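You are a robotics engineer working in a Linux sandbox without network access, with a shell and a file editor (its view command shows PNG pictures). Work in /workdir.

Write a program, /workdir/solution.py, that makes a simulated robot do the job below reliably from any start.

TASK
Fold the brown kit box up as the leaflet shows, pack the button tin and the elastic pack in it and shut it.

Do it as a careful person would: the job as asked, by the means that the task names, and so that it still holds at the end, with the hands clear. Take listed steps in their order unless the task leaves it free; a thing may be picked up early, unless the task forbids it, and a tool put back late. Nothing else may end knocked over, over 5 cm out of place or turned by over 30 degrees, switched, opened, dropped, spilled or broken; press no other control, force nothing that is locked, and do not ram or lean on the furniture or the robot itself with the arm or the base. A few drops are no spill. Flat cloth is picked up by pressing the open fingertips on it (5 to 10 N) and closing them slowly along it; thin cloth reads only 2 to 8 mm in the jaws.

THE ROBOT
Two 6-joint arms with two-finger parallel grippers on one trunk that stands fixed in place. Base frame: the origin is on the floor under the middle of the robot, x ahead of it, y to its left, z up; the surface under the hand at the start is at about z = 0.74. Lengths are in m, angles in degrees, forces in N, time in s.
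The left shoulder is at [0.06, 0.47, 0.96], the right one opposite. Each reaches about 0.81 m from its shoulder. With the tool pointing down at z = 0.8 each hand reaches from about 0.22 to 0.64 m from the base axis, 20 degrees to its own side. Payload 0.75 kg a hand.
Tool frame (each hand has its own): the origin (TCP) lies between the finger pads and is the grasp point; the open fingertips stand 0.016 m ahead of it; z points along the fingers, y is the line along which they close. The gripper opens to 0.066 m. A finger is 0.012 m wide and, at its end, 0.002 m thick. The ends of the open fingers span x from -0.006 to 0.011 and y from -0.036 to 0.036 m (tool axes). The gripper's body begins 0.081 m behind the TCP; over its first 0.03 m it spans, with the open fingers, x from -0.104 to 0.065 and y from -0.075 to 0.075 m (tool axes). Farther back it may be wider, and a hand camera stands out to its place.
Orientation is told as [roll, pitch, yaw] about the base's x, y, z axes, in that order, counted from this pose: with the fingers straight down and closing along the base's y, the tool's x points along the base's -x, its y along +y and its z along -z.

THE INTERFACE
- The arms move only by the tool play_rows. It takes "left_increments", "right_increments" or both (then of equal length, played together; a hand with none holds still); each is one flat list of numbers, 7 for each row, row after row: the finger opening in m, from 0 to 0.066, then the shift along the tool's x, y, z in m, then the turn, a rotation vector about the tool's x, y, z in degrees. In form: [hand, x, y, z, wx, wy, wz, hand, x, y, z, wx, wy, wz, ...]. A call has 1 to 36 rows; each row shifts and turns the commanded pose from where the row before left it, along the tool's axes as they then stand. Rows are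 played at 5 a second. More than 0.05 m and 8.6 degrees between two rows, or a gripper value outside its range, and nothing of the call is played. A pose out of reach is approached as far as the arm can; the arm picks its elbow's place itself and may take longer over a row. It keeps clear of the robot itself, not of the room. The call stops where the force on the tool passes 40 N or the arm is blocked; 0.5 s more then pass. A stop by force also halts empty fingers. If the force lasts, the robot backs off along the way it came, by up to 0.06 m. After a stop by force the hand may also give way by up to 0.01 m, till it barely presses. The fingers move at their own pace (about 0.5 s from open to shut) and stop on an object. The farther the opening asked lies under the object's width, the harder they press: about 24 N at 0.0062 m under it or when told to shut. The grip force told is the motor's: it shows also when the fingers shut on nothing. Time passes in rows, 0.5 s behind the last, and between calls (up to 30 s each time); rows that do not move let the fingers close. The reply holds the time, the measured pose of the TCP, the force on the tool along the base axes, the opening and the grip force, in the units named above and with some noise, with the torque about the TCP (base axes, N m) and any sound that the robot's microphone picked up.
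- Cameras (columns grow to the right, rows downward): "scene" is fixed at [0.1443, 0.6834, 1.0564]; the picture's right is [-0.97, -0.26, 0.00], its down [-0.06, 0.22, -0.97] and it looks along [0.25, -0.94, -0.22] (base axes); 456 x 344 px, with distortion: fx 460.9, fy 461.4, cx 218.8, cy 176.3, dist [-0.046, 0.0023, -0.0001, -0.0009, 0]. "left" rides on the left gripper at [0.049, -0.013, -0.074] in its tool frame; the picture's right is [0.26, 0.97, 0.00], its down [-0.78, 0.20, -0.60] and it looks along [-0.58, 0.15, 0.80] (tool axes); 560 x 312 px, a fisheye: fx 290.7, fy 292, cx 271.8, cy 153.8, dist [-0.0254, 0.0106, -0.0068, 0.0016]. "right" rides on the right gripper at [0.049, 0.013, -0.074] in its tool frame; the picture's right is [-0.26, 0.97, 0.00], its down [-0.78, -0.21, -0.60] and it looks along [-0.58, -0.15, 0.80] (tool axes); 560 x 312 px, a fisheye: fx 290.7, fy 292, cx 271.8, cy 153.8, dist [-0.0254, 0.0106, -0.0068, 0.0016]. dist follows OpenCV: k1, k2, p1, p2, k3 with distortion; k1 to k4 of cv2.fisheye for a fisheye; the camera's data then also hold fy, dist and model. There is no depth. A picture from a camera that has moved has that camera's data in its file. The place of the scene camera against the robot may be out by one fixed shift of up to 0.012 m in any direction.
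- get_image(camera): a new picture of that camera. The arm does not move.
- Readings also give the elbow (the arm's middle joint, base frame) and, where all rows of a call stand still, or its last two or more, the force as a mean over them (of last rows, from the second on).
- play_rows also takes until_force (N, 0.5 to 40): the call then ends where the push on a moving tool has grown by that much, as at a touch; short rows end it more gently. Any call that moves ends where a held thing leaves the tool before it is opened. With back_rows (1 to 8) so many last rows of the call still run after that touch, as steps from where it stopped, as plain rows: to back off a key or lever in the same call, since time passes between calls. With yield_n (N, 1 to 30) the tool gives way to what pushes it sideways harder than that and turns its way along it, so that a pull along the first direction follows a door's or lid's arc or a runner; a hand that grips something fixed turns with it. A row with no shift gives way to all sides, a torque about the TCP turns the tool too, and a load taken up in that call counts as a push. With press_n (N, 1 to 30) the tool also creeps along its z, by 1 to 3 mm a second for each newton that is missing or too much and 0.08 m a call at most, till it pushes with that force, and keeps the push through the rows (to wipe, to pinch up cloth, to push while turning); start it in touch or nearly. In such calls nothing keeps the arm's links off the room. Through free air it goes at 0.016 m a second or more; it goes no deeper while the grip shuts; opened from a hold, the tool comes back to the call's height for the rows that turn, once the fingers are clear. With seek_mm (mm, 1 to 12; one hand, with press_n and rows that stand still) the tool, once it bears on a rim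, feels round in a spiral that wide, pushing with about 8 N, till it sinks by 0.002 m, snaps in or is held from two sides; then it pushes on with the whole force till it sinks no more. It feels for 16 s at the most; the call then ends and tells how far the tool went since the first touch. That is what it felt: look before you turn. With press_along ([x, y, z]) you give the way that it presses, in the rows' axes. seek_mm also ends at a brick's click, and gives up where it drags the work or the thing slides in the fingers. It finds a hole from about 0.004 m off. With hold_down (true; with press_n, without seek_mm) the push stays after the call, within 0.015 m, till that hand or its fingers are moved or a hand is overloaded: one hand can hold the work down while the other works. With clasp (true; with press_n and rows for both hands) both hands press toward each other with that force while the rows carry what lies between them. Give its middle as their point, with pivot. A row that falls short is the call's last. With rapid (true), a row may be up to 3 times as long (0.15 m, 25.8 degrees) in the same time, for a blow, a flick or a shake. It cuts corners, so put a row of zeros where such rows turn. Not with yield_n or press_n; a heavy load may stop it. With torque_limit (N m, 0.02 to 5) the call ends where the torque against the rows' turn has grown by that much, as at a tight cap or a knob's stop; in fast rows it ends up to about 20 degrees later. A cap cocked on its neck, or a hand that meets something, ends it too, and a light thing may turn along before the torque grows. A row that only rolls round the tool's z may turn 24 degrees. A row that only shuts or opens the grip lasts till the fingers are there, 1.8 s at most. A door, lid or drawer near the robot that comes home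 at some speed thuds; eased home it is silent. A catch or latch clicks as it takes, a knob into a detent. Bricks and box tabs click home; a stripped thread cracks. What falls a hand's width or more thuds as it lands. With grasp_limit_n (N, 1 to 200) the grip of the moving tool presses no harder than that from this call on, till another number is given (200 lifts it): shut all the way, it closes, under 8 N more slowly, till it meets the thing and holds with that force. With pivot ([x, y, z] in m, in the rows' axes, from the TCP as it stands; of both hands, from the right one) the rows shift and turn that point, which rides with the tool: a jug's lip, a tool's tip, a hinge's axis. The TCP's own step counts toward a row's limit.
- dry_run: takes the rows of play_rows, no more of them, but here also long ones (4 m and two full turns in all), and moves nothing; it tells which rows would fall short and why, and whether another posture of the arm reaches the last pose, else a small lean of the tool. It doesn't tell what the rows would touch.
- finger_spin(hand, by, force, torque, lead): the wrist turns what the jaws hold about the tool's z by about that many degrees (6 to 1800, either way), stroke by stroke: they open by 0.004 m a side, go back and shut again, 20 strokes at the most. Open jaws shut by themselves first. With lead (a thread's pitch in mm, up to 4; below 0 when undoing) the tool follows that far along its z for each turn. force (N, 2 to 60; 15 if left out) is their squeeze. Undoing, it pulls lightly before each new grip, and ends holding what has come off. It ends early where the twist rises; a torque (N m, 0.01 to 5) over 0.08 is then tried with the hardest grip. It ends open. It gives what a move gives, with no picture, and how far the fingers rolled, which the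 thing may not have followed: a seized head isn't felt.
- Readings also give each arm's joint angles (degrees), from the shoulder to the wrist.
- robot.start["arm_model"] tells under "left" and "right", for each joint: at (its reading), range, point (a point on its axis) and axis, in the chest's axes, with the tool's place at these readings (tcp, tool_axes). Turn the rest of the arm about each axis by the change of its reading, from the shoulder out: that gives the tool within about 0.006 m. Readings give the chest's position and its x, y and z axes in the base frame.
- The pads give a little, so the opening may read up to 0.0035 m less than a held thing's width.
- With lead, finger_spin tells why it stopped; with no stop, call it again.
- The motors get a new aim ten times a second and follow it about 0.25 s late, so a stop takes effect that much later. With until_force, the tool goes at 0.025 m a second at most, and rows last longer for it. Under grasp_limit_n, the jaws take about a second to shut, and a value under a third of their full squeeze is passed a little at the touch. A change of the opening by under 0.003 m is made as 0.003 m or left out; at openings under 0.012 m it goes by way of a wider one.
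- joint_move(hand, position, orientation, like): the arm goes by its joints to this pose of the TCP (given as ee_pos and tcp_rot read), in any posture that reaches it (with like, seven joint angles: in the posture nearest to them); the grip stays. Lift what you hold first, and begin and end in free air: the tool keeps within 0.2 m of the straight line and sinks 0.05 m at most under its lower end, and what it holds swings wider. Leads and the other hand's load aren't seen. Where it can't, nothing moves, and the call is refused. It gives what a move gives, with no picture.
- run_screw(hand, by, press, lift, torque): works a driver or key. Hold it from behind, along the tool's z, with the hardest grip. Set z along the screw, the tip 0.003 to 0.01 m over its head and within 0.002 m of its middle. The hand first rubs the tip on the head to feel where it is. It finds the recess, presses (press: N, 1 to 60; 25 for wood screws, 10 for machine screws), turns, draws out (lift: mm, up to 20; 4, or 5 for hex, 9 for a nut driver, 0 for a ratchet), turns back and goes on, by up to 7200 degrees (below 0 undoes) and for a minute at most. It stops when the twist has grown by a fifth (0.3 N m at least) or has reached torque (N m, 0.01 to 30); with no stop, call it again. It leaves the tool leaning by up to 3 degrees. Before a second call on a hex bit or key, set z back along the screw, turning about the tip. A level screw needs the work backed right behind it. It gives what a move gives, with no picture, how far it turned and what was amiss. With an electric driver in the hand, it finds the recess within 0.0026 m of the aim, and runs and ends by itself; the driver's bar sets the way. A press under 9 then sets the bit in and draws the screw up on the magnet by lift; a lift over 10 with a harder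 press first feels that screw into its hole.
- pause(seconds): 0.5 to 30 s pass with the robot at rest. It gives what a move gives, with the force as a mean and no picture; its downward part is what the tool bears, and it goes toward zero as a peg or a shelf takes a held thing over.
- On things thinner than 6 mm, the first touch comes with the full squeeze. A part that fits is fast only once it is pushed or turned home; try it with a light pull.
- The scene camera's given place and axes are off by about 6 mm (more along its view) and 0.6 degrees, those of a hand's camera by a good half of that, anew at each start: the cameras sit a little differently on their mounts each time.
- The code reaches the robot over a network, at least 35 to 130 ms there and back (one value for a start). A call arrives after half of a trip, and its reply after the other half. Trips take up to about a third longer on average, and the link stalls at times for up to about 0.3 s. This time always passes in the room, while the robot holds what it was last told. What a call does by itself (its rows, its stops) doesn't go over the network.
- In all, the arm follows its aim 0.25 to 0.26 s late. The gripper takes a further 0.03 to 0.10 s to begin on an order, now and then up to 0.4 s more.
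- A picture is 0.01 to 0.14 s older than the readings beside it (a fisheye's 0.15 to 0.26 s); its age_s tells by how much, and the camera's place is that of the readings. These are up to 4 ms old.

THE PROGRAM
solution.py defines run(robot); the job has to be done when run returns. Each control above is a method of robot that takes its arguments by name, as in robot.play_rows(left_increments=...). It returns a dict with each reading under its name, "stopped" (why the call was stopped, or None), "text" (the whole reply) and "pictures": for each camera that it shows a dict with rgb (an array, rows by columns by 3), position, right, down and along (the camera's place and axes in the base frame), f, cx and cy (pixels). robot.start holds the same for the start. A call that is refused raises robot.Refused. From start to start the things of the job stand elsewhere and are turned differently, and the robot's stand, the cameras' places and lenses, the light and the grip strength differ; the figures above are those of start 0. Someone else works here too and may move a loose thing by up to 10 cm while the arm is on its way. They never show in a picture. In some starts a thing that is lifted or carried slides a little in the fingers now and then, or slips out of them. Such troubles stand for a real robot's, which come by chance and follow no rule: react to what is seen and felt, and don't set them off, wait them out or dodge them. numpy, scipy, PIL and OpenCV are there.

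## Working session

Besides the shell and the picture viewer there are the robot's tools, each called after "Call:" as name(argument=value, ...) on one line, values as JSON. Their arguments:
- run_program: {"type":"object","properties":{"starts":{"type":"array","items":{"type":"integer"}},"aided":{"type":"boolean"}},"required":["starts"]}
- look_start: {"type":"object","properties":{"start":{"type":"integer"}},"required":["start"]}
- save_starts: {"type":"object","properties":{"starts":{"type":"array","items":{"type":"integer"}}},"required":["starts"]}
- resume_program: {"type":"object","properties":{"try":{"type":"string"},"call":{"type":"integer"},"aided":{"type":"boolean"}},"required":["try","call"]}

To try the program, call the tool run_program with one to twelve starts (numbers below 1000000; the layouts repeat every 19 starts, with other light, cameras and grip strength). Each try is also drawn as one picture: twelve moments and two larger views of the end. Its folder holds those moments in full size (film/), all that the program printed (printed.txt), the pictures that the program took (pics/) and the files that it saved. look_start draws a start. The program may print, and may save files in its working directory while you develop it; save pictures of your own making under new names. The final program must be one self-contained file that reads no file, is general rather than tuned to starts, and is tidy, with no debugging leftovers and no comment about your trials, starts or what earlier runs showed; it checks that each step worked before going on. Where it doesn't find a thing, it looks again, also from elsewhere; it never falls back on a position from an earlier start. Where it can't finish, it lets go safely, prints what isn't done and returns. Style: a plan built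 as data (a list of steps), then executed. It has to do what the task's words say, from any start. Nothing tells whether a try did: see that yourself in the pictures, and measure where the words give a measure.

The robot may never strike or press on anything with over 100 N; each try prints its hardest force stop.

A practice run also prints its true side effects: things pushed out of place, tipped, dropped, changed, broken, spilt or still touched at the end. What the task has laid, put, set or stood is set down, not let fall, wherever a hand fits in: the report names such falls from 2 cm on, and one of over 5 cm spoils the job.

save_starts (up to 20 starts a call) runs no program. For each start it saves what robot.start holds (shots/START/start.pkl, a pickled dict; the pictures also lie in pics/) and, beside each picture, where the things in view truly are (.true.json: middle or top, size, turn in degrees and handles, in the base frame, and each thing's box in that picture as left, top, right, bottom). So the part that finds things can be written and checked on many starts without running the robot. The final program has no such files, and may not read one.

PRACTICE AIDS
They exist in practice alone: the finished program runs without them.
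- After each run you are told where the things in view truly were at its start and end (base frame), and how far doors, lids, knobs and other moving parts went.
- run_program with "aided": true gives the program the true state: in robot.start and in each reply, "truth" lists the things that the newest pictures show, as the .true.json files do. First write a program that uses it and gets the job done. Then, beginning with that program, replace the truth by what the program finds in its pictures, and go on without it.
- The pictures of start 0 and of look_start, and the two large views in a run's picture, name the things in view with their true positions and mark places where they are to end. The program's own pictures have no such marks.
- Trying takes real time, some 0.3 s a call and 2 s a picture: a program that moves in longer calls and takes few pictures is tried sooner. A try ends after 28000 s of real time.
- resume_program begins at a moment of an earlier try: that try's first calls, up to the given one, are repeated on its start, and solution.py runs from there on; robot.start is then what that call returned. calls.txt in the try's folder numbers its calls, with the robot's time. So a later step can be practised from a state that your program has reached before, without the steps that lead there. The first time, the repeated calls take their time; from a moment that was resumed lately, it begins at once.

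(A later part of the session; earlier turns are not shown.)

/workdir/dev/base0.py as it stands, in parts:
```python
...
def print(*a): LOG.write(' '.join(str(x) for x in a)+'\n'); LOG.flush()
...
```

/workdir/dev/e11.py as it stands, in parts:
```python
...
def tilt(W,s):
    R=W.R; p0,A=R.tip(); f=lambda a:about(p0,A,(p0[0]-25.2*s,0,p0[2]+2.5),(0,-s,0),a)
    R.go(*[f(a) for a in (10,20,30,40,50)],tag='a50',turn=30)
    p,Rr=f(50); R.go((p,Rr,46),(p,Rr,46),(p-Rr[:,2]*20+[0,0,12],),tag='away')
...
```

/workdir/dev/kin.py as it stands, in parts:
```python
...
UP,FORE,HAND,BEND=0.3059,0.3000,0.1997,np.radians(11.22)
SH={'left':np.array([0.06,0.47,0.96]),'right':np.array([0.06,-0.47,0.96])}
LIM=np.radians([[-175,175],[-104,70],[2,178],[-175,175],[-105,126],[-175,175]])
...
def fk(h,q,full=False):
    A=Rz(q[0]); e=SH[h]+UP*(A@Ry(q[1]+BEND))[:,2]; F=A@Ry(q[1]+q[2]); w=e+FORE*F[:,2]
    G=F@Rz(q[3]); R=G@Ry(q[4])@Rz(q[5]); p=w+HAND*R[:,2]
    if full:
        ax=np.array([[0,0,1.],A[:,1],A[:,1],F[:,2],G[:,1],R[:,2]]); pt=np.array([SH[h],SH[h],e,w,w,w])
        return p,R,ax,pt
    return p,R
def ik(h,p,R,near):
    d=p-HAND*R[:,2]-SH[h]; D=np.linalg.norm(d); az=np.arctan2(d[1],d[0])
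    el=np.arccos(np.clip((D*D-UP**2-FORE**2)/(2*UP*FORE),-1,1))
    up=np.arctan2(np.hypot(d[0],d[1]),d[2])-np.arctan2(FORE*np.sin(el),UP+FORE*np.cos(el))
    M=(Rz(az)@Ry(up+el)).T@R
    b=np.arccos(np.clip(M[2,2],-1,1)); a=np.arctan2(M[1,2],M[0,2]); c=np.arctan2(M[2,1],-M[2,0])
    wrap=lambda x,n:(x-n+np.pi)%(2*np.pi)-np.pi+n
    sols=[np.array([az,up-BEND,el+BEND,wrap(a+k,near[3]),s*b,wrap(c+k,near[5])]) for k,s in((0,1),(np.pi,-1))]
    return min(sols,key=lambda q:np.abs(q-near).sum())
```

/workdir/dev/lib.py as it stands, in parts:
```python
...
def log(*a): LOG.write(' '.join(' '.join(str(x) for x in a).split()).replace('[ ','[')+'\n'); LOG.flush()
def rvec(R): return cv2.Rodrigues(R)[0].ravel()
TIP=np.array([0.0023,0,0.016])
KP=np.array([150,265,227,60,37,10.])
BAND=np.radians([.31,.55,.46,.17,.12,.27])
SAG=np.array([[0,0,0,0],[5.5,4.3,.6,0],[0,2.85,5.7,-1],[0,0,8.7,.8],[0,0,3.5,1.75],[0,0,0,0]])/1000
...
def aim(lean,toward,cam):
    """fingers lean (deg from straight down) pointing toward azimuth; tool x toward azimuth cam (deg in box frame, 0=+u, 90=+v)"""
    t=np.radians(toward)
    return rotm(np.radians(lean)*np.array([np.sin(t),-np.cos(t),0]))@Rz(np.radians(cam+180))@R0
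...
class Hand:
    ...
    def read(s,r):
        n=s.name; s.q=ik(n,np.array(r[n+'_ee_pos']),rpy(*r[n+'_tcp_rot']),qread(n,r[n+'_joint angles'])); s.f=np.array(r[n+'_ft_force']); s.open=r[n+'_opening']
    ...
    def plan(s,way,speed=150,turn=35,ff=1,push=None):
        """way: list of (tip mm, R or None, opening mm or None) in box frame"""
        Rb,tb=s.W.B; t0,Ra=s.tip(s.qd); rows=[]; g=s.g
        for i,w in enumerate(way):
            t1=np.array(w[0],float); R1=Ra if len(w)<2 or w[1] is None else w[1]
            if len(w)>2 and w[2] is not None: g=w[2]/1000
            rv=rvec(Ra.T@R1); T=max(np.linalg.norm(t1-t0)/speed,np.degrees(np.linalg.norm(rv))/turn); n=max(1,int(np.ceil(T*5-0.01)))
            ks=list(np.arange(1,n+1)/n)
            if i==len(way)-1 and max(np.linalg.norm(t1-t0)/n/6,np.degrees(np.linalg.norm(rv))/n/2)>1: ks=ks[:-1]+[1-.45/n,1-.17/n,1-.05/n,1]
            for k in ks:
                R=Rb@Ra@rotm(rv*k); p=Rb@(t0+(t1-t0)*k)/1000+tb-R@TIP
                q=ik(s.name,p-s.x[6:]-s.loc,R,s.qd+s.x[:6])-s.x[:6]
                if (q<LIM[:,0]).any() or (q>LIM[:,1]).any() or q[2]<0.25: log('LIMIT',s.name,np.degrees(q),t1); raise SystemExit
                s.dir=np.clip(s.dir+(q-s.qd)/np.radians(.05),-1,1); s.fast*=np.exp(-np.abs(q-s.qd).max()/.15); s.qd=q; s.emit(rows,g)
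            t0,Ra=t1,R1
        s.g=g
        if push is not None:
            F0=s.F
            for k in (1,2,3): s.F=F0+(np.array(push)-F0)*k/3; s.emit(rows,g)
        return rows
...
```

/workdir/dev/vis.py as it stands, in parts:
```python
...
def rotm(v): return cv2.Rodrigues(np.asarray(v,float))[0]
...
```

```bash
cd /workdir/dev; python3 - <<'E'
import pickle,numpy as np,os
os.chdir('/tmp')
import sys; sys.path.insert(0,'/workdir/dev')
from lib import *
s=pickle.load(open('/workdir/shots/6/start.pkl','rb')); 
print(s['arm_model']['right'])
d=pickle.loads(bytes.fromhex(open('/workdir/runs/026_start6/cp_cal.txt').read())); q=d['R']['q']; print(np.degrees(q),np.degrees(d['R']['x'][:6]))
def Q(p,A,near,h='right'): return ik(h,np.array(p)-A@TIP,A,near)
P=[((.46,-.295,.74),aim(0,0,-90)),((.45,-.295,.78),aim(50,0,-90)),((.47,-.21,.785),aim(30,90,-90)),((.47,-.21,.745),aim(30,90,-90))]
for (p,A),(p1,A1) in zip(P,P[1:]):
  for k in np.linspace(0,1,6):
    q=Q(np.array(p)*(1-k)+np.array(p1)*k,A@rotm(rvec(A.T@A1)*k),q); print(np.degrees(q))
E
```

```text
{'at': [53.64, 24.62, 0.0, 63.72, 0.05, 93.0, 53.31], 'range': [[-175.0, 175.0], [-104.0, 70.0], [0.0, 0.0], [2.0, 178.0], [-175.0, 175.0], [-105.0, 126.0], [-175.0, 175.0]], 'point': [[0.06, -0.47, -0.0481], [0.06, -0.47, 0.0], [0.06, -0.47, 0.0], [0.1662, -0.3258, 0.2479], [0.2847, -0.1648, 0.2537], [0.344, -0.0843, 0.2566], [0.3424, -0.0862, 0.1519]], 'axis': [[0.0, 0.0, 1.0], [-0.8053, 0.5928, 0.0], [0.0, 0.0, 0.0], [-0.8053, 0.5928, 0.0], [0.5926, 0.805, 0.029], [-0.8053, 0.5928, 0.0009], [-0.0146, -0.0183, -0.9997]], 'slides': [False, False, False, False, False, False, False], 'tcp': [0.3411, -0.0879, 0.0569], 'tool_axes': [[-0.9999, -0.0049, 0.0139], [-0.0052, 0.9998, -0.0182], [-0.0138, -0.0183, -0.9997]]}
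[ 30.8 -19.3 136.9   3.8  62.4  -9.8] [ 0.7  0.6 -0.6 -3.6 -0.2  0.1]
[ 23.9  36.1  98.8   0.   45.1 -66.1]
[ 26.2  30.9 108.2  -8.3  32.2 -57.2]
[ 28.8  27.1 116.5 -27.5  20.9 -36.8]
[ 31.8  24.9 123.7 -71.6  16.1   9.1]
[  35.    24.7  129.7 -111.3   23.3   51.2]
[  38.3   26.5  134.2 -126.9   36.4   69.8]
[  38.3   26.5  134.2 -126.9   36.4   69.8]
[  34.1   23.1  130.1 -123.7   19.4   63.8]
[ 29.9  22.5 124.2 -78.6   4.1  17.3]
[  26.2   24.3  116.9 -148.8  -14.3   87.5]
[  23.    28.3  108.3 -141.2  -29.6   81.2]
[  20.6   33.9   98.6 -138.   -44.4   80.7]
[  20.6   33.9   98.6 -138.   -44.4   80.7]
[  20.6   35.    98.6 -137.2  -43.6   79.6]
[  20.6   36.    98.6 -136.5  -42.8   78.6]
[  20.6   37.1   98.6 -135.7  -42.1   77.5]
[  20.6   38.2   98.5 -134.9  -41.3   76.5]
[  20.6   39.3   98.4 -134.1  -40.7   75.4]
```

```bash
cd /workdir
python3 - <<'E'
s=open('/workdir/dev/lib.py').read()
a=s.index("            rv=rvec(Ra.T@R1); T=max("); b=s.index("                s.dir=np.clip(")
s=s[:a]+'''            R=Rb@R1; q0=s.qd+s.x[:6]; q1=ik(s.name,Rb@t1/1000+tb-R@TIP-s.x[6:]-s.loc,R,np.array([0,0,0,0,1.5,0]),True)
            ro=np.degrees(np.linalg.norm(rvec(Ra.T@R1)))
            T=max(np.linalg.norm(t1-t0)/speed,ro/turn,np.degrees(np.abs(q1-q0)[3:].max())/max(75,turn)); n=max(1,int(np.ceil(T*5-0.01)))
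            ks=list(np.arange(1,n+1)/n)
            if i==len(way)-1 and max(np.linalg.norm(t1-t0)/n/6,ro/n/2)>1: ks=ks[:-1]+[1-.45/n,1-.17/n,1-.05/n,1]
            for k in ks:
                q=q0+(q1-q0)*k; want=Rb@(t0+(t1-t0)*k)/1000+tb-s.x[6:]-s.loc
                for it in range(5):
                    p,R,ax,pt=fk(s.name,q,True); p=p+R@TIP; J=np.cross(ax[:3],p-pt[:3]).T; q[:3]+=np.linalg.solve(J.T@J+1e-5*np.eye(3),J.T@(want-p))
                q=q-s.x[:6]
                if (q<LIM[:,0]).any() or (q>LIM[:,1]).any() or q[2]<0.45 or q[4]<.15: log('LIMIT',s.name,np.degrees(q),t1); raise SystemExit
'''+s[b:]
open('/workdir/dev/lib.py','w').write(s)
s=open('/workdir/dev/kin.py').read()
s=s.replace("def ik(h,p,R,near):","def ik(h,p,R,near,up_only=False):").replace("    return min(sols,","    return sols[0] if up_only else min(sols,")
open('/workdir/dev/kin.py','w').write(s)
s=open('/workdir/dev/e11.py').read()
s=s.replace("for a in (10,20,30,40,50)],tag='a50',turn=30","for a in range(5,51,5)],tag='a50',turn=30")
open('/workdir/dev/e11.py','w').write(s)
E
cat > dev/reach.py <<'E'
import os,sys; sys.path.insert(0,'/workdir/dev'); os.chdir('/tmp')
from lib import *
def Q(h,c,t,A):
    p=np.array([*c,.74])+np.array(t)/1000; q=ik(h,p-A@TIP,A,np.array([0,0,0,0,1.5,0]),True); w=p-A@TIP-HAND*A[:,2]
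    return '%s %s D=%.3f'%(t,np.degrees(q).round().astype(int),np.linalg.norm(w-SH[h]))
E
python3 - <<'E'
import sys; sys.path.insert(0,'/workdir/dev')
from reach import *
for c,us in (((.345,-.19),(125,90,45)),((.39,-.19),(-125,-90,-45))):
  for u in us:
    for A in (aim(30,90,-90),aim(30,90,90),aim(15,90,-90)): print('over',Q('right',c,(u,-20,20),A))
c=(.39,-.19)
for t in ((115,-130,12),(60,-90,12),(80,-48,12),(-115,-130,12),(-60,-90,12),(-80,-48,12)):
  for A in (aim(45,90,-90),aim(45,90,180),aim(45,110,-90)): print('bear',Q('right',c,t,A))
for t in ((115,130,12),(80,48,12),(-115,130,12),(-80,48,12)): print('fear',Q('left',c,t,aim(45,-80,90)))
print(Q('right',c,(0,-50,3),aim(35,80,-90)),Q('right',c,(0,-50,3),aim(35,100,180)),Q('left',c,(0,55,3),aim(40,-75,90)))
E
```

```text
over (125, -20, 20) [  21   37   99   44   42 -103] D=0.438
over (125, -20, 20) [20 37 99 45 42 77] D=0.437
over (125, -20, 20) [ 27  37  93  19  45 -76] D=0.459
over (90, -20, 20) [  22   33  107   49   38 -106] D=0.406
over (90, -20, 20) [ 22  33 108  49  38  73] D=0.404
over (90, -20, 20) [ 29  33 101  21  40 -76] D=0.428
over (45, -20, 20) [  25   28  117   55   33 -112] D=0.364
over (45, -20, 20) [ 24  29 118  56  33  67] D=0.363
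over (45, -20, 20) [ 32  28 111  23  35 -76] D=0.389
over (-125, -20, 20) [  37   18  141   85   24 -134] D=0.257
over (-125, -20, 20) [ 36  18 142  86  24  44] D=0.255
over (-125, -20, 20) [ 45  17 134  30  21 -72] D=0.291
over (-90, -20, 20) [  33   20  135   75   26 -126] D=0.285
over (-90, -20, 20) [ 32  21 135  76  26  52] D=0.283
over (-90, -20, 20) [ 41  20 128  28  25 -74] D=0.317
over (-45, -20, 20) [  28   24  127   64   29 -119] D=0.324
over (-45, -20, 20) [ 28  24 127  64  29  60] D=0.322
over (-45, -20, 20) [ 36  24 120  25  30 -75] D=0.352
bear (115, -130, 12) [   0   44   96   57   57 -130] D=0.448
bear (115, -130, 12) [  0  44  95  57  58 -40] D=0.451
bear (115, -130, 12) [   1   51   80   44   73 -112] D=0.500
bear (60, -90, 12) [   6   38  110   66   51 -136] D=0.396
bear (60, -90, 12) [  5  38 109  65  51 -46] D=0.398
bear (60, -90, 12) [   6   44   96   50   64 -116] D=0.448
bear (80, -48, 12) [  11   41  103   66   49 -130] D=0.421
bear (80, -48, 12) [ 11  41 103  66  50 -40] D=0.424
bear (80, -48, 12) [  11   47   88   51   65 -110] D=0.474
bear (-115, -130, 12) [   0   26  148   84   45 -172] D=0.222
bear (-115, -130, 12) [ -1  26 148  83  45 -82] D=0.224
bear (-115, -130, 12) [   2   28  138   60   51 -142] D=0.273
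bear (-60, -90, 12) [   8   28  137   83   45 -159] D=0.278
bear (-60, -90, 12) [  8  29 136  83  45 -69] D=0.280
bear (-60, -90, 12) [   9   32  125   60   53 -132] D=0.330
bear (-80, -48, 12) [  18   28  139   94   42 -161] D=0.268
bear (-80, -48, 12) [ 17  28 138  93  43 -71] D=0.270
bear (-80, -48, 12) [  17   31  127   67   50 -132] D=0.320
fear (115, 130, 12) [-42  64  52 -48  36  80] D=0.569
fear (80, 48, 12) [-50  79  21 -31  43  55] D=0.604
fear (-115, 130, 12) [ -64   42  101 -119   13  142] D=0.429
fear (-80, 48, 12) [-64  54  74 -53  14  74] D=0.517
(0, -50, 3) [  20   29  125   79   30 -143] D=0.330 (0, -50, 3) [ 17  34 115  58  42 -31] D=0.372 (0, 55, 3) [-58  62  57 -26  25  52] D=0.559
```

```bash
cd /workdir && ls dev && cat dev/x.sh dev/xr.sh dev/last.sh
```

```text
base0.py
box.py
cal_out.pkl
cam0.py
e1.py
e10.py
e11.py
e2.py
e3.py
e4.py
e5.py
e6.py
e7.py
e8.py
e9.py
e_cal.py
e_lag.py
e_sag.py
kin.py
last.sh
lib.py
mk.sh
mont.py
reach.py
sagS.pkl
state.py
t_cal.py
t_err.py
t_fing.py
t_lag.py
t_lay.py
t_sag.py
t_sag2.py
t_templ.py
vis.py
x.sh
xr.sh
dev/mk.sh dev/cam0.py dev/vis.py dev/kin.py dev/lib.py "$@"
#!/bin/bash
# xr.sh run_dir cpname file : build with state
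cd /workdir; echo "STATE='$(cat runs/$1/cp_$2.txt)'" > dev/state.py; grep "CP $2 " runs/$1/log.txt; dev/mk.sh dev/cam0.py dev/vis.py dev/kin.py dev/lib.py dev/state.py "${@:3}"
#!/bin/bash
cd /workdir; D=$(ls -d runs/* | tail -1); echo $D; cat $D/printed.txt | tail -5; cat $D/log.txt | tail -n +${1:-1}
```

```bash
cd /workdir && cat dev/lib.py
```

```text
import numpy as np, cv2, pickle, json
from cam0 import *
from vis import *
from kin import *
np.set_printoptions(precision=1, suppress=True, linewidth=200)
LOG=open('log.txt','w')
def log(*a): LOG.write(' '.join(' '.join(str(x) for x in a).split()).replace('[ ','[')+'\n'); LOG.flush()
def rvec(R): return cv2.Rodrigues(R)[0].ravel()
TIP=np.array([0.0023,0,0.016])
KP=np.array([150,265,227,60,37,10.])
BAND=np.radians([.31,.55,.46,.17,.12,.27])
SAG=np.array([[0,0,0,0],[5.5,4.3,.6,0],[0,2.85,5.7,-1],[0,0,8.7,.8],[0,0,3.5,1.75],[0,0,0,0]])/1000
def sag(h,q):
    p,R,ax,pt=fk(h,q,True); V=np.array([pt[2]-pt[0],pt[3]-pt[2],R[:,2]*.1,R[:,0]*.1])
    return (SAG*(ax@np.cross(V,[0,0,9.81]).T)).sum(1)
def aim(lean,toward,cam):
    """fingers lean (deg from straight down) pointing toward azimuth; tool x toward azimuth cam (deg in box frame, 0=+u, 90=+v)"""
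    t=np.radians(toward)
    return rotm(np.radians(lean)*np.array([np.sin(t),-np.cos(t),0]))@Rz(np.radians(cam+180))@R0
def at(p,R,g,side):
    """middle tip position that puts the finger on tool side `side` (+-1) at p"""
    return np.array(p,float)-R[:,1]*side*g/2
class Hand:
    def __init__(s,W,name):
        s.W,s.name,s.robot=W,name,W.robot; st=s.robot.start
        s.q=qread(name,st[name+'_joint angles']); s.read(st)
        s.p,s.R=fk(name,s.q+sag(name,s.q)); s.R=R0.copy(); s.slow=np.zeros(6); s.fast=np.zeros(6); s.dir=np.zeros(6); s.g=st[name+'_opening']; s.qd=s.q.copy(); s.comp=np.zeros(6); s.F=np.zeros(3)
        s.x=np.zeros(9); s.P=np.diag(np.r_[np.radians([.7,.7,.7,2.5,2,1.5]),.004,.004,.002]**2); s.loc=np.zeros(3)
    def mount(s,c):
        p,R=fk(s.name,s.q); sg=-1 if s.name=='left' else 1
        s.o0=R.T@(c['position']-p); s.A0=axes(c)@R; u,_,vt=np.linalg.svd(s.A0); s.A0=u@vt
        s.o,s.A,n=fit_fingers(c,s.o0,s.A0,s.g)
    def read(s,r):
        n=s.name; s.q=ik(n,np.array(r[n+'_ee_pos']),rpy(*r[n+'_tcp_rot']),qread(n,r[n+'_joint angles'])); s.f=np.array(r[n+'_ft_force']); s.open=r[n+'_opening']
    def true(s,q=None):
        p,R=fk(s.name,(s.q if q is None else q)+s.x[:6]); return p+s.x[6:]+s.loc,R
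    def tip(s,q=None):
        p,R=s.true(q); Rb,tb=s.W.B; return Rb.T@(p+R@TIP-tb)*1000,Rb.T@R
    def emit(s,rows,g):
        Rb,tb=s.W.B
        p,R,ax,pt=fk(s.name,s.qd,True); s.qc=s.qd+sag(s.name,s.qd)+s.slow+s.fast+s.dir*BAND+np.cross(ax,p+R@TIP-pt)@(Rb@s.F)/KP; p,R=fk(s.name,s.qc)
        n=max(1,int(np.ceil(max(np.linalg.norm(p-s.p)/0.048,np.degrees(np.linalg.norm(rvec(s.R.T@R)))/8.4))))
        rv=rvec(s.R.T@R)/n; d=(p-s.p)/n
        for i in range(n): rows.append([g,*(s.R.T@d),*np.degrees(rv)]); s.R=s.R@rotm(rv)
        s.p,s.R=p,R
    def plan(s,way,speed=150,turn=35,ff=1,push=None):
        """way: list of (tip mm, R or None, opening mm or None) in box frame"""
        Rb,tb=s.W.B; t0,Ra=s.tip(s.qd); rows=[]; g=s.g
        for i,w in enumerate(way):
            t1=np.array(w[0],float); R1=Ra if len(w)<2 or w[1] is None else w[1]
            if len(w)>2 and w[2] is not None: g=w[2]/1000
            R=Rb@R1; q0=s.qd+s.x[:6]; q1=ik(s.name,Rb@t1/1000+tb-R@TIP-s.x[6:]-s.loc,R,np.array([0,0,0,0,1.5,0]),True)
            ro=np.degrees(np.linalg.norm(rvec(Ra.T@R1)))
            T=max(np.linalg.norm(t1-t0)/speed,ro/turn,np.degrees(np.abs(q1-q0)[3:].max())/max(75,turn)); n=max(1,int(np.ceil(T*5-0.01)))
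            ks=list(np.arange(1,n+1)/n)
            if i==len(way)-1 and max(np.linalg.norm(t1-t0)/n/6,ro/n/2)>1: ks=ks[:-1]+[1-.45/n,1-.17/n,1-.05/n,1]
            for k in ks:
                q=q0+(q1-q0)*k; want=Rb@(t0+(t1-t0)*k)/1000+tb-s.x[6:]-s.loc
                for it in range(5):
                    p,R,ax,pt=fk(s.name,q,True); p=p+R@TIP; J=np.cross(ax[:3],p-pt[:3]).T; q[:3]+=np.linalg.solve(J.T@J+1e-5*np.eye(3),J.T@(want-p))
                q=q-s.x[:6]
                if (q<LIM[:,0]).any() or (q>LIM[:,1]).any() or q[2]<0.45 or q[4]<.15: log('LIMIT',s.name,np.degrees(q),t1); raise SystemExit
                s.dir=np.clip(s.dir+(q-s.qd)/np.radians(.05),-1,1); s.fast*=np.exp(-np.abs(q-s.qd).max()/.15); s.qd=q; s.emit(rows,g)
            t0,Ra=t1,R1
        s.g=g
        if push is not None:
            F0=s.F
            for k in (1,2,3): s.F=F0+(np.array(push)-F0)*k/3; s.emit(rows,g)
        return rows
    def settle(s,tol):
        for i in range(6):
            e=s.tip()[0]-s.tip(s.qd)[0]; dq=s.qd-s.q
            if np.linalg.norm(e)<tol: break
            sg=np.sign(dq); act=np.abs(dq)*[.45,.45,.35,.2,.2,.02]>.0002
            same=act&(sg*s.dir>.9); rev=act&~same
            s.fast+=np.where(act,dq,0)-np.where(rev,.25*sg*BAND,0); s.dir=np.where(act,sg,s.dir)
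            rows=[]; s.emit(rows,s.g); s.W.play({s.name:rows},free=False)
    def go(s,*way,tag='',speed=150,turn=35,ff=1,push=None,tol=None,**kw):
        r=s.W.play({s.name:s.plan(way,speed,turn,ff,push)},free=bool(tol),**kw)
        if tol:
            s.learn(); s.settle(tol)
        s.W.report(tag,s); return r
    def learn(s):
        d=.25*np.clip(s.qd-s.q+s.fast,-.01,.01); s.slow+=d; s.fast-=d
    def look(s,fit=True):
        c=s.W.pic(s.name)
        if not fit: return
        Rb,tb=s.W.B; p,R=s.true(); At=s.A@R.T; eye=p+R@s.o; dbg={}
        Rc,tc,n,m=fit_flat(c,At@Rb,At@(tb-eye),radii=(30,18,10,5,3,3),dbg=dbg)
        eye=Rb@(-Rc.T@tc)+tb; Rt=(Rc@Rb.T).T@s.A; pt=eye-Rt@s.o
        s.loc[:]=0; p,R,ax,pts=fk(s.name,s.q+s.x[:6],True)
        J=np.r_[np.c_[np.cross(ax,p-pts).T,np.eye(3)],np.c_[ax.T,np.zeros((3,3))]]
        y=np.r_[pt-p-s.x[6:],rvec(Rt@R.T)]; N=np.diag(np.r_[[.0012]*3,[.005]*3]**2)
        if n>40:
            K=s.P@J.T@np.linalg.inv(J@s.P@J.T+N); s.x=s.x+K@y; s.P=s.P-K@J@s.P
        log('look',s.name,n,round(m,2),'innov',y[:3]*1000,np.degrees(y[3:]),'x',np.degrees(s.x[:6]),s.x[6:]*1000)
NAMES={'left side':'sL','right side':'sR','left front ear':'feL','right front ear':'feR','left back ear':'beL','right back ear':'beR','front wall':'F','wall top':'T','inner wall':'I','back wall':'B','lid':'Lid','left lid wing':'wL','right lid wing':'wR','lid flap':'Fl'}
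class World:
    def __init__(s,robot):
        s.robot=robot; s.truth=robot.start['truth']; s.ang={}; s.pics=[]; s.lag=[]; s.n=0; s.cps={}
        if 'STATE' in globals():
            d=pickle.loads(bytes.fromhex(STATE)); s.B=d['B']; s.n=d['n']; s.ang=d['ang']; s.L,s.R=Hand.__new__(Hand),Hand.__new__(Hand)
            for h,k in ((s.L,'L'),(s.R,'R')): h.__dict__.update(d[k]); h.W,h.robot=s,robot
            return
        s.B=box_pose(s.truth)
        s.L,s.R=Hand(s,'left'),Hand(s,'right'); s.pics=[]; s.lag=[]
        for h in (s.L,s.R):
            if h.name in robot.start['pictures']: h.mount(robot.start['pictures'][h.name])
    def play(s,rows,free=False,**kw):
        n=max(map(len,rows.values()))
        for r in rows.values(): r+=[[r[-1][0]]+[0]*6]*(n-len(r))
        for i in range(0,n,36):
            if n>2:
                s.n+=1; tx=s.robot.dry_run(**{h+'_increments':[float(x) for row in v[i:i+36] for x in row] for h,v in rows.items()})['text']
                if 'short' in tx: log('SHORT',tx[:40],tx[tx.find('('):][:100])
            s.n+=1; r=s.robot.play_rows(**{h+'_increments':[float(x) for row in v[i:i+36] for x in row] for h,v in rows.items()},**kw)
            q0={h.name:h.q for h in (s.L,s.R)}; s.L.read(r); s.R.read(r); s.last=r; s.lag+=[dict(h=h.name,q0=q0[h.name],q=h.q,qc=h.qc,qd=h.qd,F=h.F,free=free,dir=h.dir,f=h.f,m=r[h.name+'_moment'],n=n) for h in (s.L,s.R) if h.name in rows and i+36>=n]; s.truth=r['truth']
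            if r['stopped']:
                log('STOP',r['stopped'])
                for h in (s.L,s.R):
                    if h.name in rows: h.p,h.R=fk(h.name,h.q+sag(h.name,h.q)+h.slow); h.qd=h.q.copy(); h.dir[:]=0; h.fast[:]=0
                break
        return r
    def both(s,l,r,tag='',**kw):
        s.play({'left':s.L.plan(l,**kw),'right':s.R.plan(r,**kw)},free=True); s.L.learn(); s.R.learn(); s.report(tag,s.L,s.R)
    def pic(s,c):
        s.n+=1; r=s.robot.get_image(camera=c); s.truth=r['truth']; p=r['pictures'][c]
        s.pics.append(dict(cam=c,pic=p,truth=s.truth,B=s.B,hands={h.name:dict(q=h.q,x=h.x,o=h.o,A=h.A,g=h.open) for h in (s.L,s.R)})); return p
    def state(s):
        new={NAMES[t['name'][14:]]:t['now'] for t in s.truth if 'now' in t}; s.ang.update(new)
        b=[t for t in s.truth if t['name']=='brown kit box']
        if b:
            Rb,tb=box_pose(s.truth); d=s.B[0].T@(tb-s.B[1])*1000
            bs='box %.0f %.0f z%.0f y%.0f t%.0f'%(d[0],d[1],b[0]['centre'][2]*1000-741,np.degrees(rvec(s.B[0].T@Rb)[2]),b[0].get('tilt',0))
        else: bs=''
        return bs+' '+' '.join('%s=%.0f'%(k,v) for k,v in sorted(new.items()) if abs(v)>0.5)
    def report(s,tag,*hs):
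        if not tag: s.state(); return
        ex=[l for l in s.last['text'].split('\n') if 'sound' in l or 'heard' in l]
        log(tag.ljust(6),' '.join('%s%s e%s f%s m%s'%(h.name[0],h.tip()[0].round(0).astype(int),(h.tip()[0]-h.tip(h.qd)[0]).round(0).astype(int),h.f.round(0).astype(int),(np.array(s.last[h.name+'_moment'])*100).round().astype(int)) for h in hs),s.state(),*ex)
    def cp(s,name):
        s.wait(0.5,name); f=lambda h:{k:v for k,v in h.__dict__.items() if k not in('W','robot')}
        s.cps[name]=dict(B=s.B,n=s.n,ang=s.ang,L=f(s.L),R=f(s.R)); open('cp_%s.txt'%name,'w').write(pickle.dumps(s.cps[name]).hex()); log('CP',name,s.n)
    def rebox(s): s.B=box_pose(s.truth)
    def wait(s,t,tag='wait'):
        s.n+=1; s.last=s.robot.pause(seconds=t); s.truth=s.last['truth']; s.L.read(s.last); s.R.read(s.last); s.report(tag)
    def calibrate(s):
        L,R=s.L,s.R
        s.both([((-60,330,200),aim(0,0,180),66)],[((-30,-60,200),aim(0,0,180))]); R.look()
        R.go(((-30,-40,130),aim(20,120,-90)),tol=9); R.look()
        R.go(((-60,-40,130),aim(25,0,-130)),tol=9); R.look()
        s.both([((-30,60,150),aim(25,-90,180))],[((-50,-260,170),aim(0,0,-120))]); L.look()
        L.go(((-20,20,130),aim(30,-70,90)),tol=9); L.look()
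    def save(s): pickle.dump(s.pics,open('pics.pkl','wb')); pickle.dump(s.lag,open('lag.pkl','wb'))

def about(p,R,piv,axis,deg):
    M=rotm(np.array(axis,float)*np.radians(deg)); piv=np.array(piv,float)
    return piv+M@(np.array(p,float)-piv),M@R
```

```bash
cd /workdir && cat dev/box.py dev/e11.py dev/reach.py dev/kin.py
```

```text
def frame(name,ang):
    """(R,t): flat coordinates of a panel -> box frame"""
    par,pt,ax,_=PANELS[name]
    if par is None: return np.eye(3),np.zeros(3)
    R,t=frame(par,ang); M=rotm(np.radians(ang.get(name,0))*np.array([*ax,0.])); p=np.array([*pt,HALF])
    return R@M,t+R@(p-M@p)
def spot(name,ang,u,v,w=0):
    R,t=frame(name,ang); return R@[u,v,w]+t,R
def finger(g,side,depth):
    return np.array([(x,side*(g/2+y),-d) for d in (0,depth) for x in (-4.9-.364*d,4.9+.23*d) for y in (.087*d,2+.364*d)])
def touch(p,n,R,g,side,depth,bite=0):
    """middle tip so that finger `side` lies against the plane (p, outward normal n), its tip beside p"""
    V=(finger(g,side,depth) if g>3 else np.r_[finger(g,1,depth),finger(g,-1,depth)])@R.T; m=p-R[:,1]*side*g/2
    return m+n*(((p-m-V)@n).max()-bite)
LONG={'sL':'sideL','sR':'sideR','feL':'fearL','feR':'fearR','beL':'bearL','beR':'bearR','F':'front','T':'top','I':'inner','B':'back','Lid':'lid','wL':'wingL','wR':'wingR','Fl':'flap'}
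def angles(W): return {LONG[k]:v for k,v in W.ang.items()}
def press(h,p,A,g,f,tag='press'):
    p=np.array(p,float); h.go((p+[0,0,12],A,g),speed=120); h.go((p,),speed=30,push=(0,0,-f))
    h.loc=h.loc+[0,0,(2-h.tip()[0][2])/1000]; h.go((p*[1,1,0]+[0,0,2],),tag=tag)
def unpress(h,up=60,back=(0,0)):
    t=h.tip(h.qd)[0]; h.W.play({h.name:h.plan([(t,)],push=(0,0,0))+h.plan([(t+[0,0,15],),(t+[*back,up],)])})
def carry(W,h,x,y,yaw=0,lift=4):
    Rb,tb=W.B; t,A=h.tip(); a=Rb.T@(np.array([x,y,.74])-tb)*1000; rv=rvec(Rb.T@Rz(np.radians(yaw))); up=np.array([0,0,lift])
    h.go((t+up,A),*[(a*k+rotm(rv*k)@t+up,rotm(rv*k)@A) for k in (.5,1)],(a+rotm(rv)@t,),speed=70,turn=20,tag='carry')
    W.rebox(); log('at',W.B[1]*1000,np.degrees(rvec(W.B[0])[2]),'open',h.open)

def lay(name,ang,u,v,A,g=0,side=0,bite=0):
    """middle tip so that the finger (side 0: both) lies against the panel's outer face with its tip over (u, v)"""
    R,t=frame(name,ang); d=np.repeat(np.arange(0,70,2.),10); k=np.tile(np.repeat(np.linspace(0,1,5),2),35); o=np.tile([0,1],175)
    P=np.concatenate([np.c_[(-4.9-.364*d)*(1-k)+(4.9+.23*d)*k,sd*(g/2+np.where(o,2+.364*d,.087*d)),-d] for sd in ((side,) if side else (-1,1))])
    m=np.array([u,v,0.])-R.T@A[:,1]*side*g/2; Q=m+P@(R.T@A).T; poly=np.float32(PANELS[name][3])
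    ins=np.array([cv2.pointPolygonTest(poly,(float(a),float(b)),False)>=0 for a,b in Q[:,:2]])
    m[2]-=Q[ins,2].max()-bite
    return R@m+t
V=aim(0,0,-90); HOLD={'left':((0,55,3),aim(40,-75,90)),'right':((0,-50,3),aim(35,80,-90))}
def hold(h):
    p,A=HOLD[h.name]; h.go((np.array(p)-A[:,2]*40+[0,0,50],A,0)); press(h,p,A,0,22,'hold')
def pinch(W,s):
    R=W.R; u=118.5*s; T=lambda a:aim(a,90+90*s,-90); R.loc[:]=0
    R.go(((u,-105,80),T(2.5),62)); R.go(((u,-105,10),),speed=100,tol=2.5)
    p=(u,-105,2); R.go((p,),speed=30,push=(0,0,-12),tag='down')
    R.go(*[(p,T(2.5),g) for g in (58.9,55.8,52.7,49.6,46.5) for k in range(2)],(p,T(1.5)),(p,T(.3)),(p,),*[(p,None,g) for g in (43.4,43.4,43.4,40.3,40.3,40.3,37.2,37.2,0,0)],tag='slit'); log('open',R.open)
    assert .04<R.open<.045
    R.go(R.tip(),push=(0,0,0))
def tilt(W,s):
    R=W.R; p0,A=R.tip(); f=lambda a:about(p0,A,(p0[0]-25.2*s,0,p0[2]+2.5),(0,-s,0),a)
    R.go(*[f(a) for a in range(5,51,5)],tag='a50',turn=30)
    p,Rr=f(50); R.go((p,Rr,46),(p,Rr,46),(p-Rr[:,2]*20+[0,0,12],),tag='away')
def over(W,s):
    R=W.R; n='side'+'RL'[s>0]; A=aim(30,90,-90); sd=np.sign(A[0,1])*s
    def f(a,g=46):
        e,M=spot(n,{n:a},s*145.5,-20)
        if a<=90: return touch(e-[0,0,12],np.array([s,0,0.]),A,g,sd,12,2),A,g
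        e,M=spot(n,{n:a},s*135,-20); return touch(e,-M[:,2],A,g,sd,0,3),A,g
    a0=f(20)[0]+[9*s,0,2]
    R.go((a0+[0,0,40],A,46),(a0,),tag='out')
    R.go(*[f(a) for a in (20,30,40,50,60,75,90,105,120,130,138)],speed=60,tag='138')
    W.wait(4)
    R.go(f(125),f(110),f(91),f(70),(f(70)[0]+[0,0,35],),speed=100,tag='back')
def shift(W,x,y):
    R=W.R; p,M=spot('sideL',angles(W),125,-50,1.5); A=aim(8,180,-90)
    R.go((p+[8,0,45],A,30),(p,),(p,A,0),(p,),(p,),tag='grip'); log('open',R.open); assert R.open>.0005
    carry(W,R,x,y); t,A=R.tip(); R.go((t,A,30),(t,),(t,),(t+[8,0,50],),tag='off'); W.rebox()
def ear(W,s,e):
    h=W.L if e>0 else W.R; A=aim(45,-80,90) if e>0 else aim(45,90,-90)
    n=('fear' if e>0 else 'bear')+'RL'[s>0]; ang=angles(W)
    f=lambda a,bite=2:(lay(n,{**ang,n:a},s*111,e*(83.2+(44 if a<60 else 40)),A,bite=bite),)
    a0=f(0,-8)[0]
    h.go((a0+[4*s,25*e,55],A,0)); h.go((a0+[0,25*e,5],),(a0,),speed=100,tag='ear')
    h.go(*[f(a) for a in (0,15,30,45)],tag='45',speed=60)
    h.go(*[f(a) for a in (60,75,90,105,120,135,150)],tag='150',speed=60)
    W.wait(3)
    h.go(f(130),f(110),f(90),f(70),(f(70)[0]+[0,10*e,55],),tag='back',speed=100)
def run(robot):
    W=World(robot); L,R=W.L,W.R
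    L.go(((0,120,120),HOLD['left'][1],0)); pinch(W,1); carry(W,R,.345,-.19); tilt(W,1); W.rebox()
    hold(L); over(W,1); unpress(L,back=(0,40)); shift(W,.39,-.19)
    pinch(W,-1); tilt(W,-1); W.rebox(); hold(L); over(W,-1); W.rebox(); W.cp('sides')
    ear(W,-1,-1); ear(W,1,-1); W.rebox(); unpress(L,80,(0,60)); hold(R); ear(W,1,1); ear(W,-1,1); W.pic('scene'); W.cp('ears'); W.save()
import os,sys; sys.path.insert(0,'/workdir/dev'); os.chdir('/tmp')
from lib import *
def Q(h,c,t,A):
    p=np.array([*c,.74])+np.array(t)/1000; q=ik(h,p-A@TIP,A,np.array([0,0,0,0,1.5,0]),True); w=p-A@TIP-HAND*A[:,2]
    return '%s %s D=%.3f'%(t,np.degrees(q).round().astype(int),np.linalg.norm(w-SH[h]))
import numpy as np, cv2
from scipy.spatial.transform import Rotation as Rot
R0 = np.diag([-1., 1., -1.])
def Rz(a): c,s=np.cos(a),np.sin(a); return np.array([[c,-s,0],[s,c,0],[0,0,1.]])
def Ry(a): c,s=np.cos(a),np.sin(a); return np.array([[c,0,s],[0,1.,0],[-s,0,c]])
def rpy(r, p, y): return Rot.from_euler('xyz', [r, p, y], degrees=True).as_matrix() @ R0
UP,FORE,HAND,BEND=0.3059,0.3000,0.1997,np.radians(11.22)
SH={'left':np.array([0.06,0.47,0.96]),'right':np.array([0.06,-0.47,0.96])}
LIM=np.radians([[-175,175],[-104,70],[2,178],[-175,175],[-105,126],[-175,175]])
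def qread(h,a):
    a=np.radians(a); s=-1 if h=='left' else 1
    return np.array([s*a[0],a[1],a[3],s*a[4],a[5],s*a[6]])
def fk(h,q,full=False):
    A=Rz(q[0]); e=SH[h]+UP*(A@Ry(q[1]+BEND))[:,2]; F=A@Ry(q[1]+q[2]); w=e+FORE*F[:,2]
    G=F@Rz(q[3]); R=G@Ry(q[4])@Rz(q[5]); p=w+HAND*R[:,2]
    if full:
        ax=np.array([[0,0,1.],A[:,1],A[:,1],F[:,2],G[:,1],R[:,2]]); pt=np.array([SH[h],SH[h],e,w,w,w])
        return p,R,ax,pt
    return p,R
def ik(h,p,R,near,up_only=False):
    d=p-HAND*R[:,2]-SH[h]; D=np.linalg.norm(d); az=np.arctan2(d[1],d[0])
    el=np.arccos(np.clip((D*D-UP**2-FORE**2)/(2*UP*FORE),-1,1))
    up=np.arctan2(np.hypot(d[0],d[1]),d[2])-np.arctan2(FORE*np.sin(el),UP+FORE*np.cos(el))
    M=(Rz(az)@Ry(up+el)).T@R
    b=np.arccos(np.clip(M[2,2],-1,1)); a=np.arctan2(M[1,2],M[0,2]); c=np.arctan2(M[2,1],-M[2,0])
    wrap=lambda x,n:(x-n+np.pi)%(2*np.pi)-np.pi+n
    sols=[np.array([az,up-BEND,el+BEND,wrap(a+k,near[3]),s*b,wrap(c+k,near[5])]) for k,s in((0,1),(np.pi,-1))]
    return sols[0] if up_only else min(sols,key=lambda q:np.abs(q-near).sum())
```

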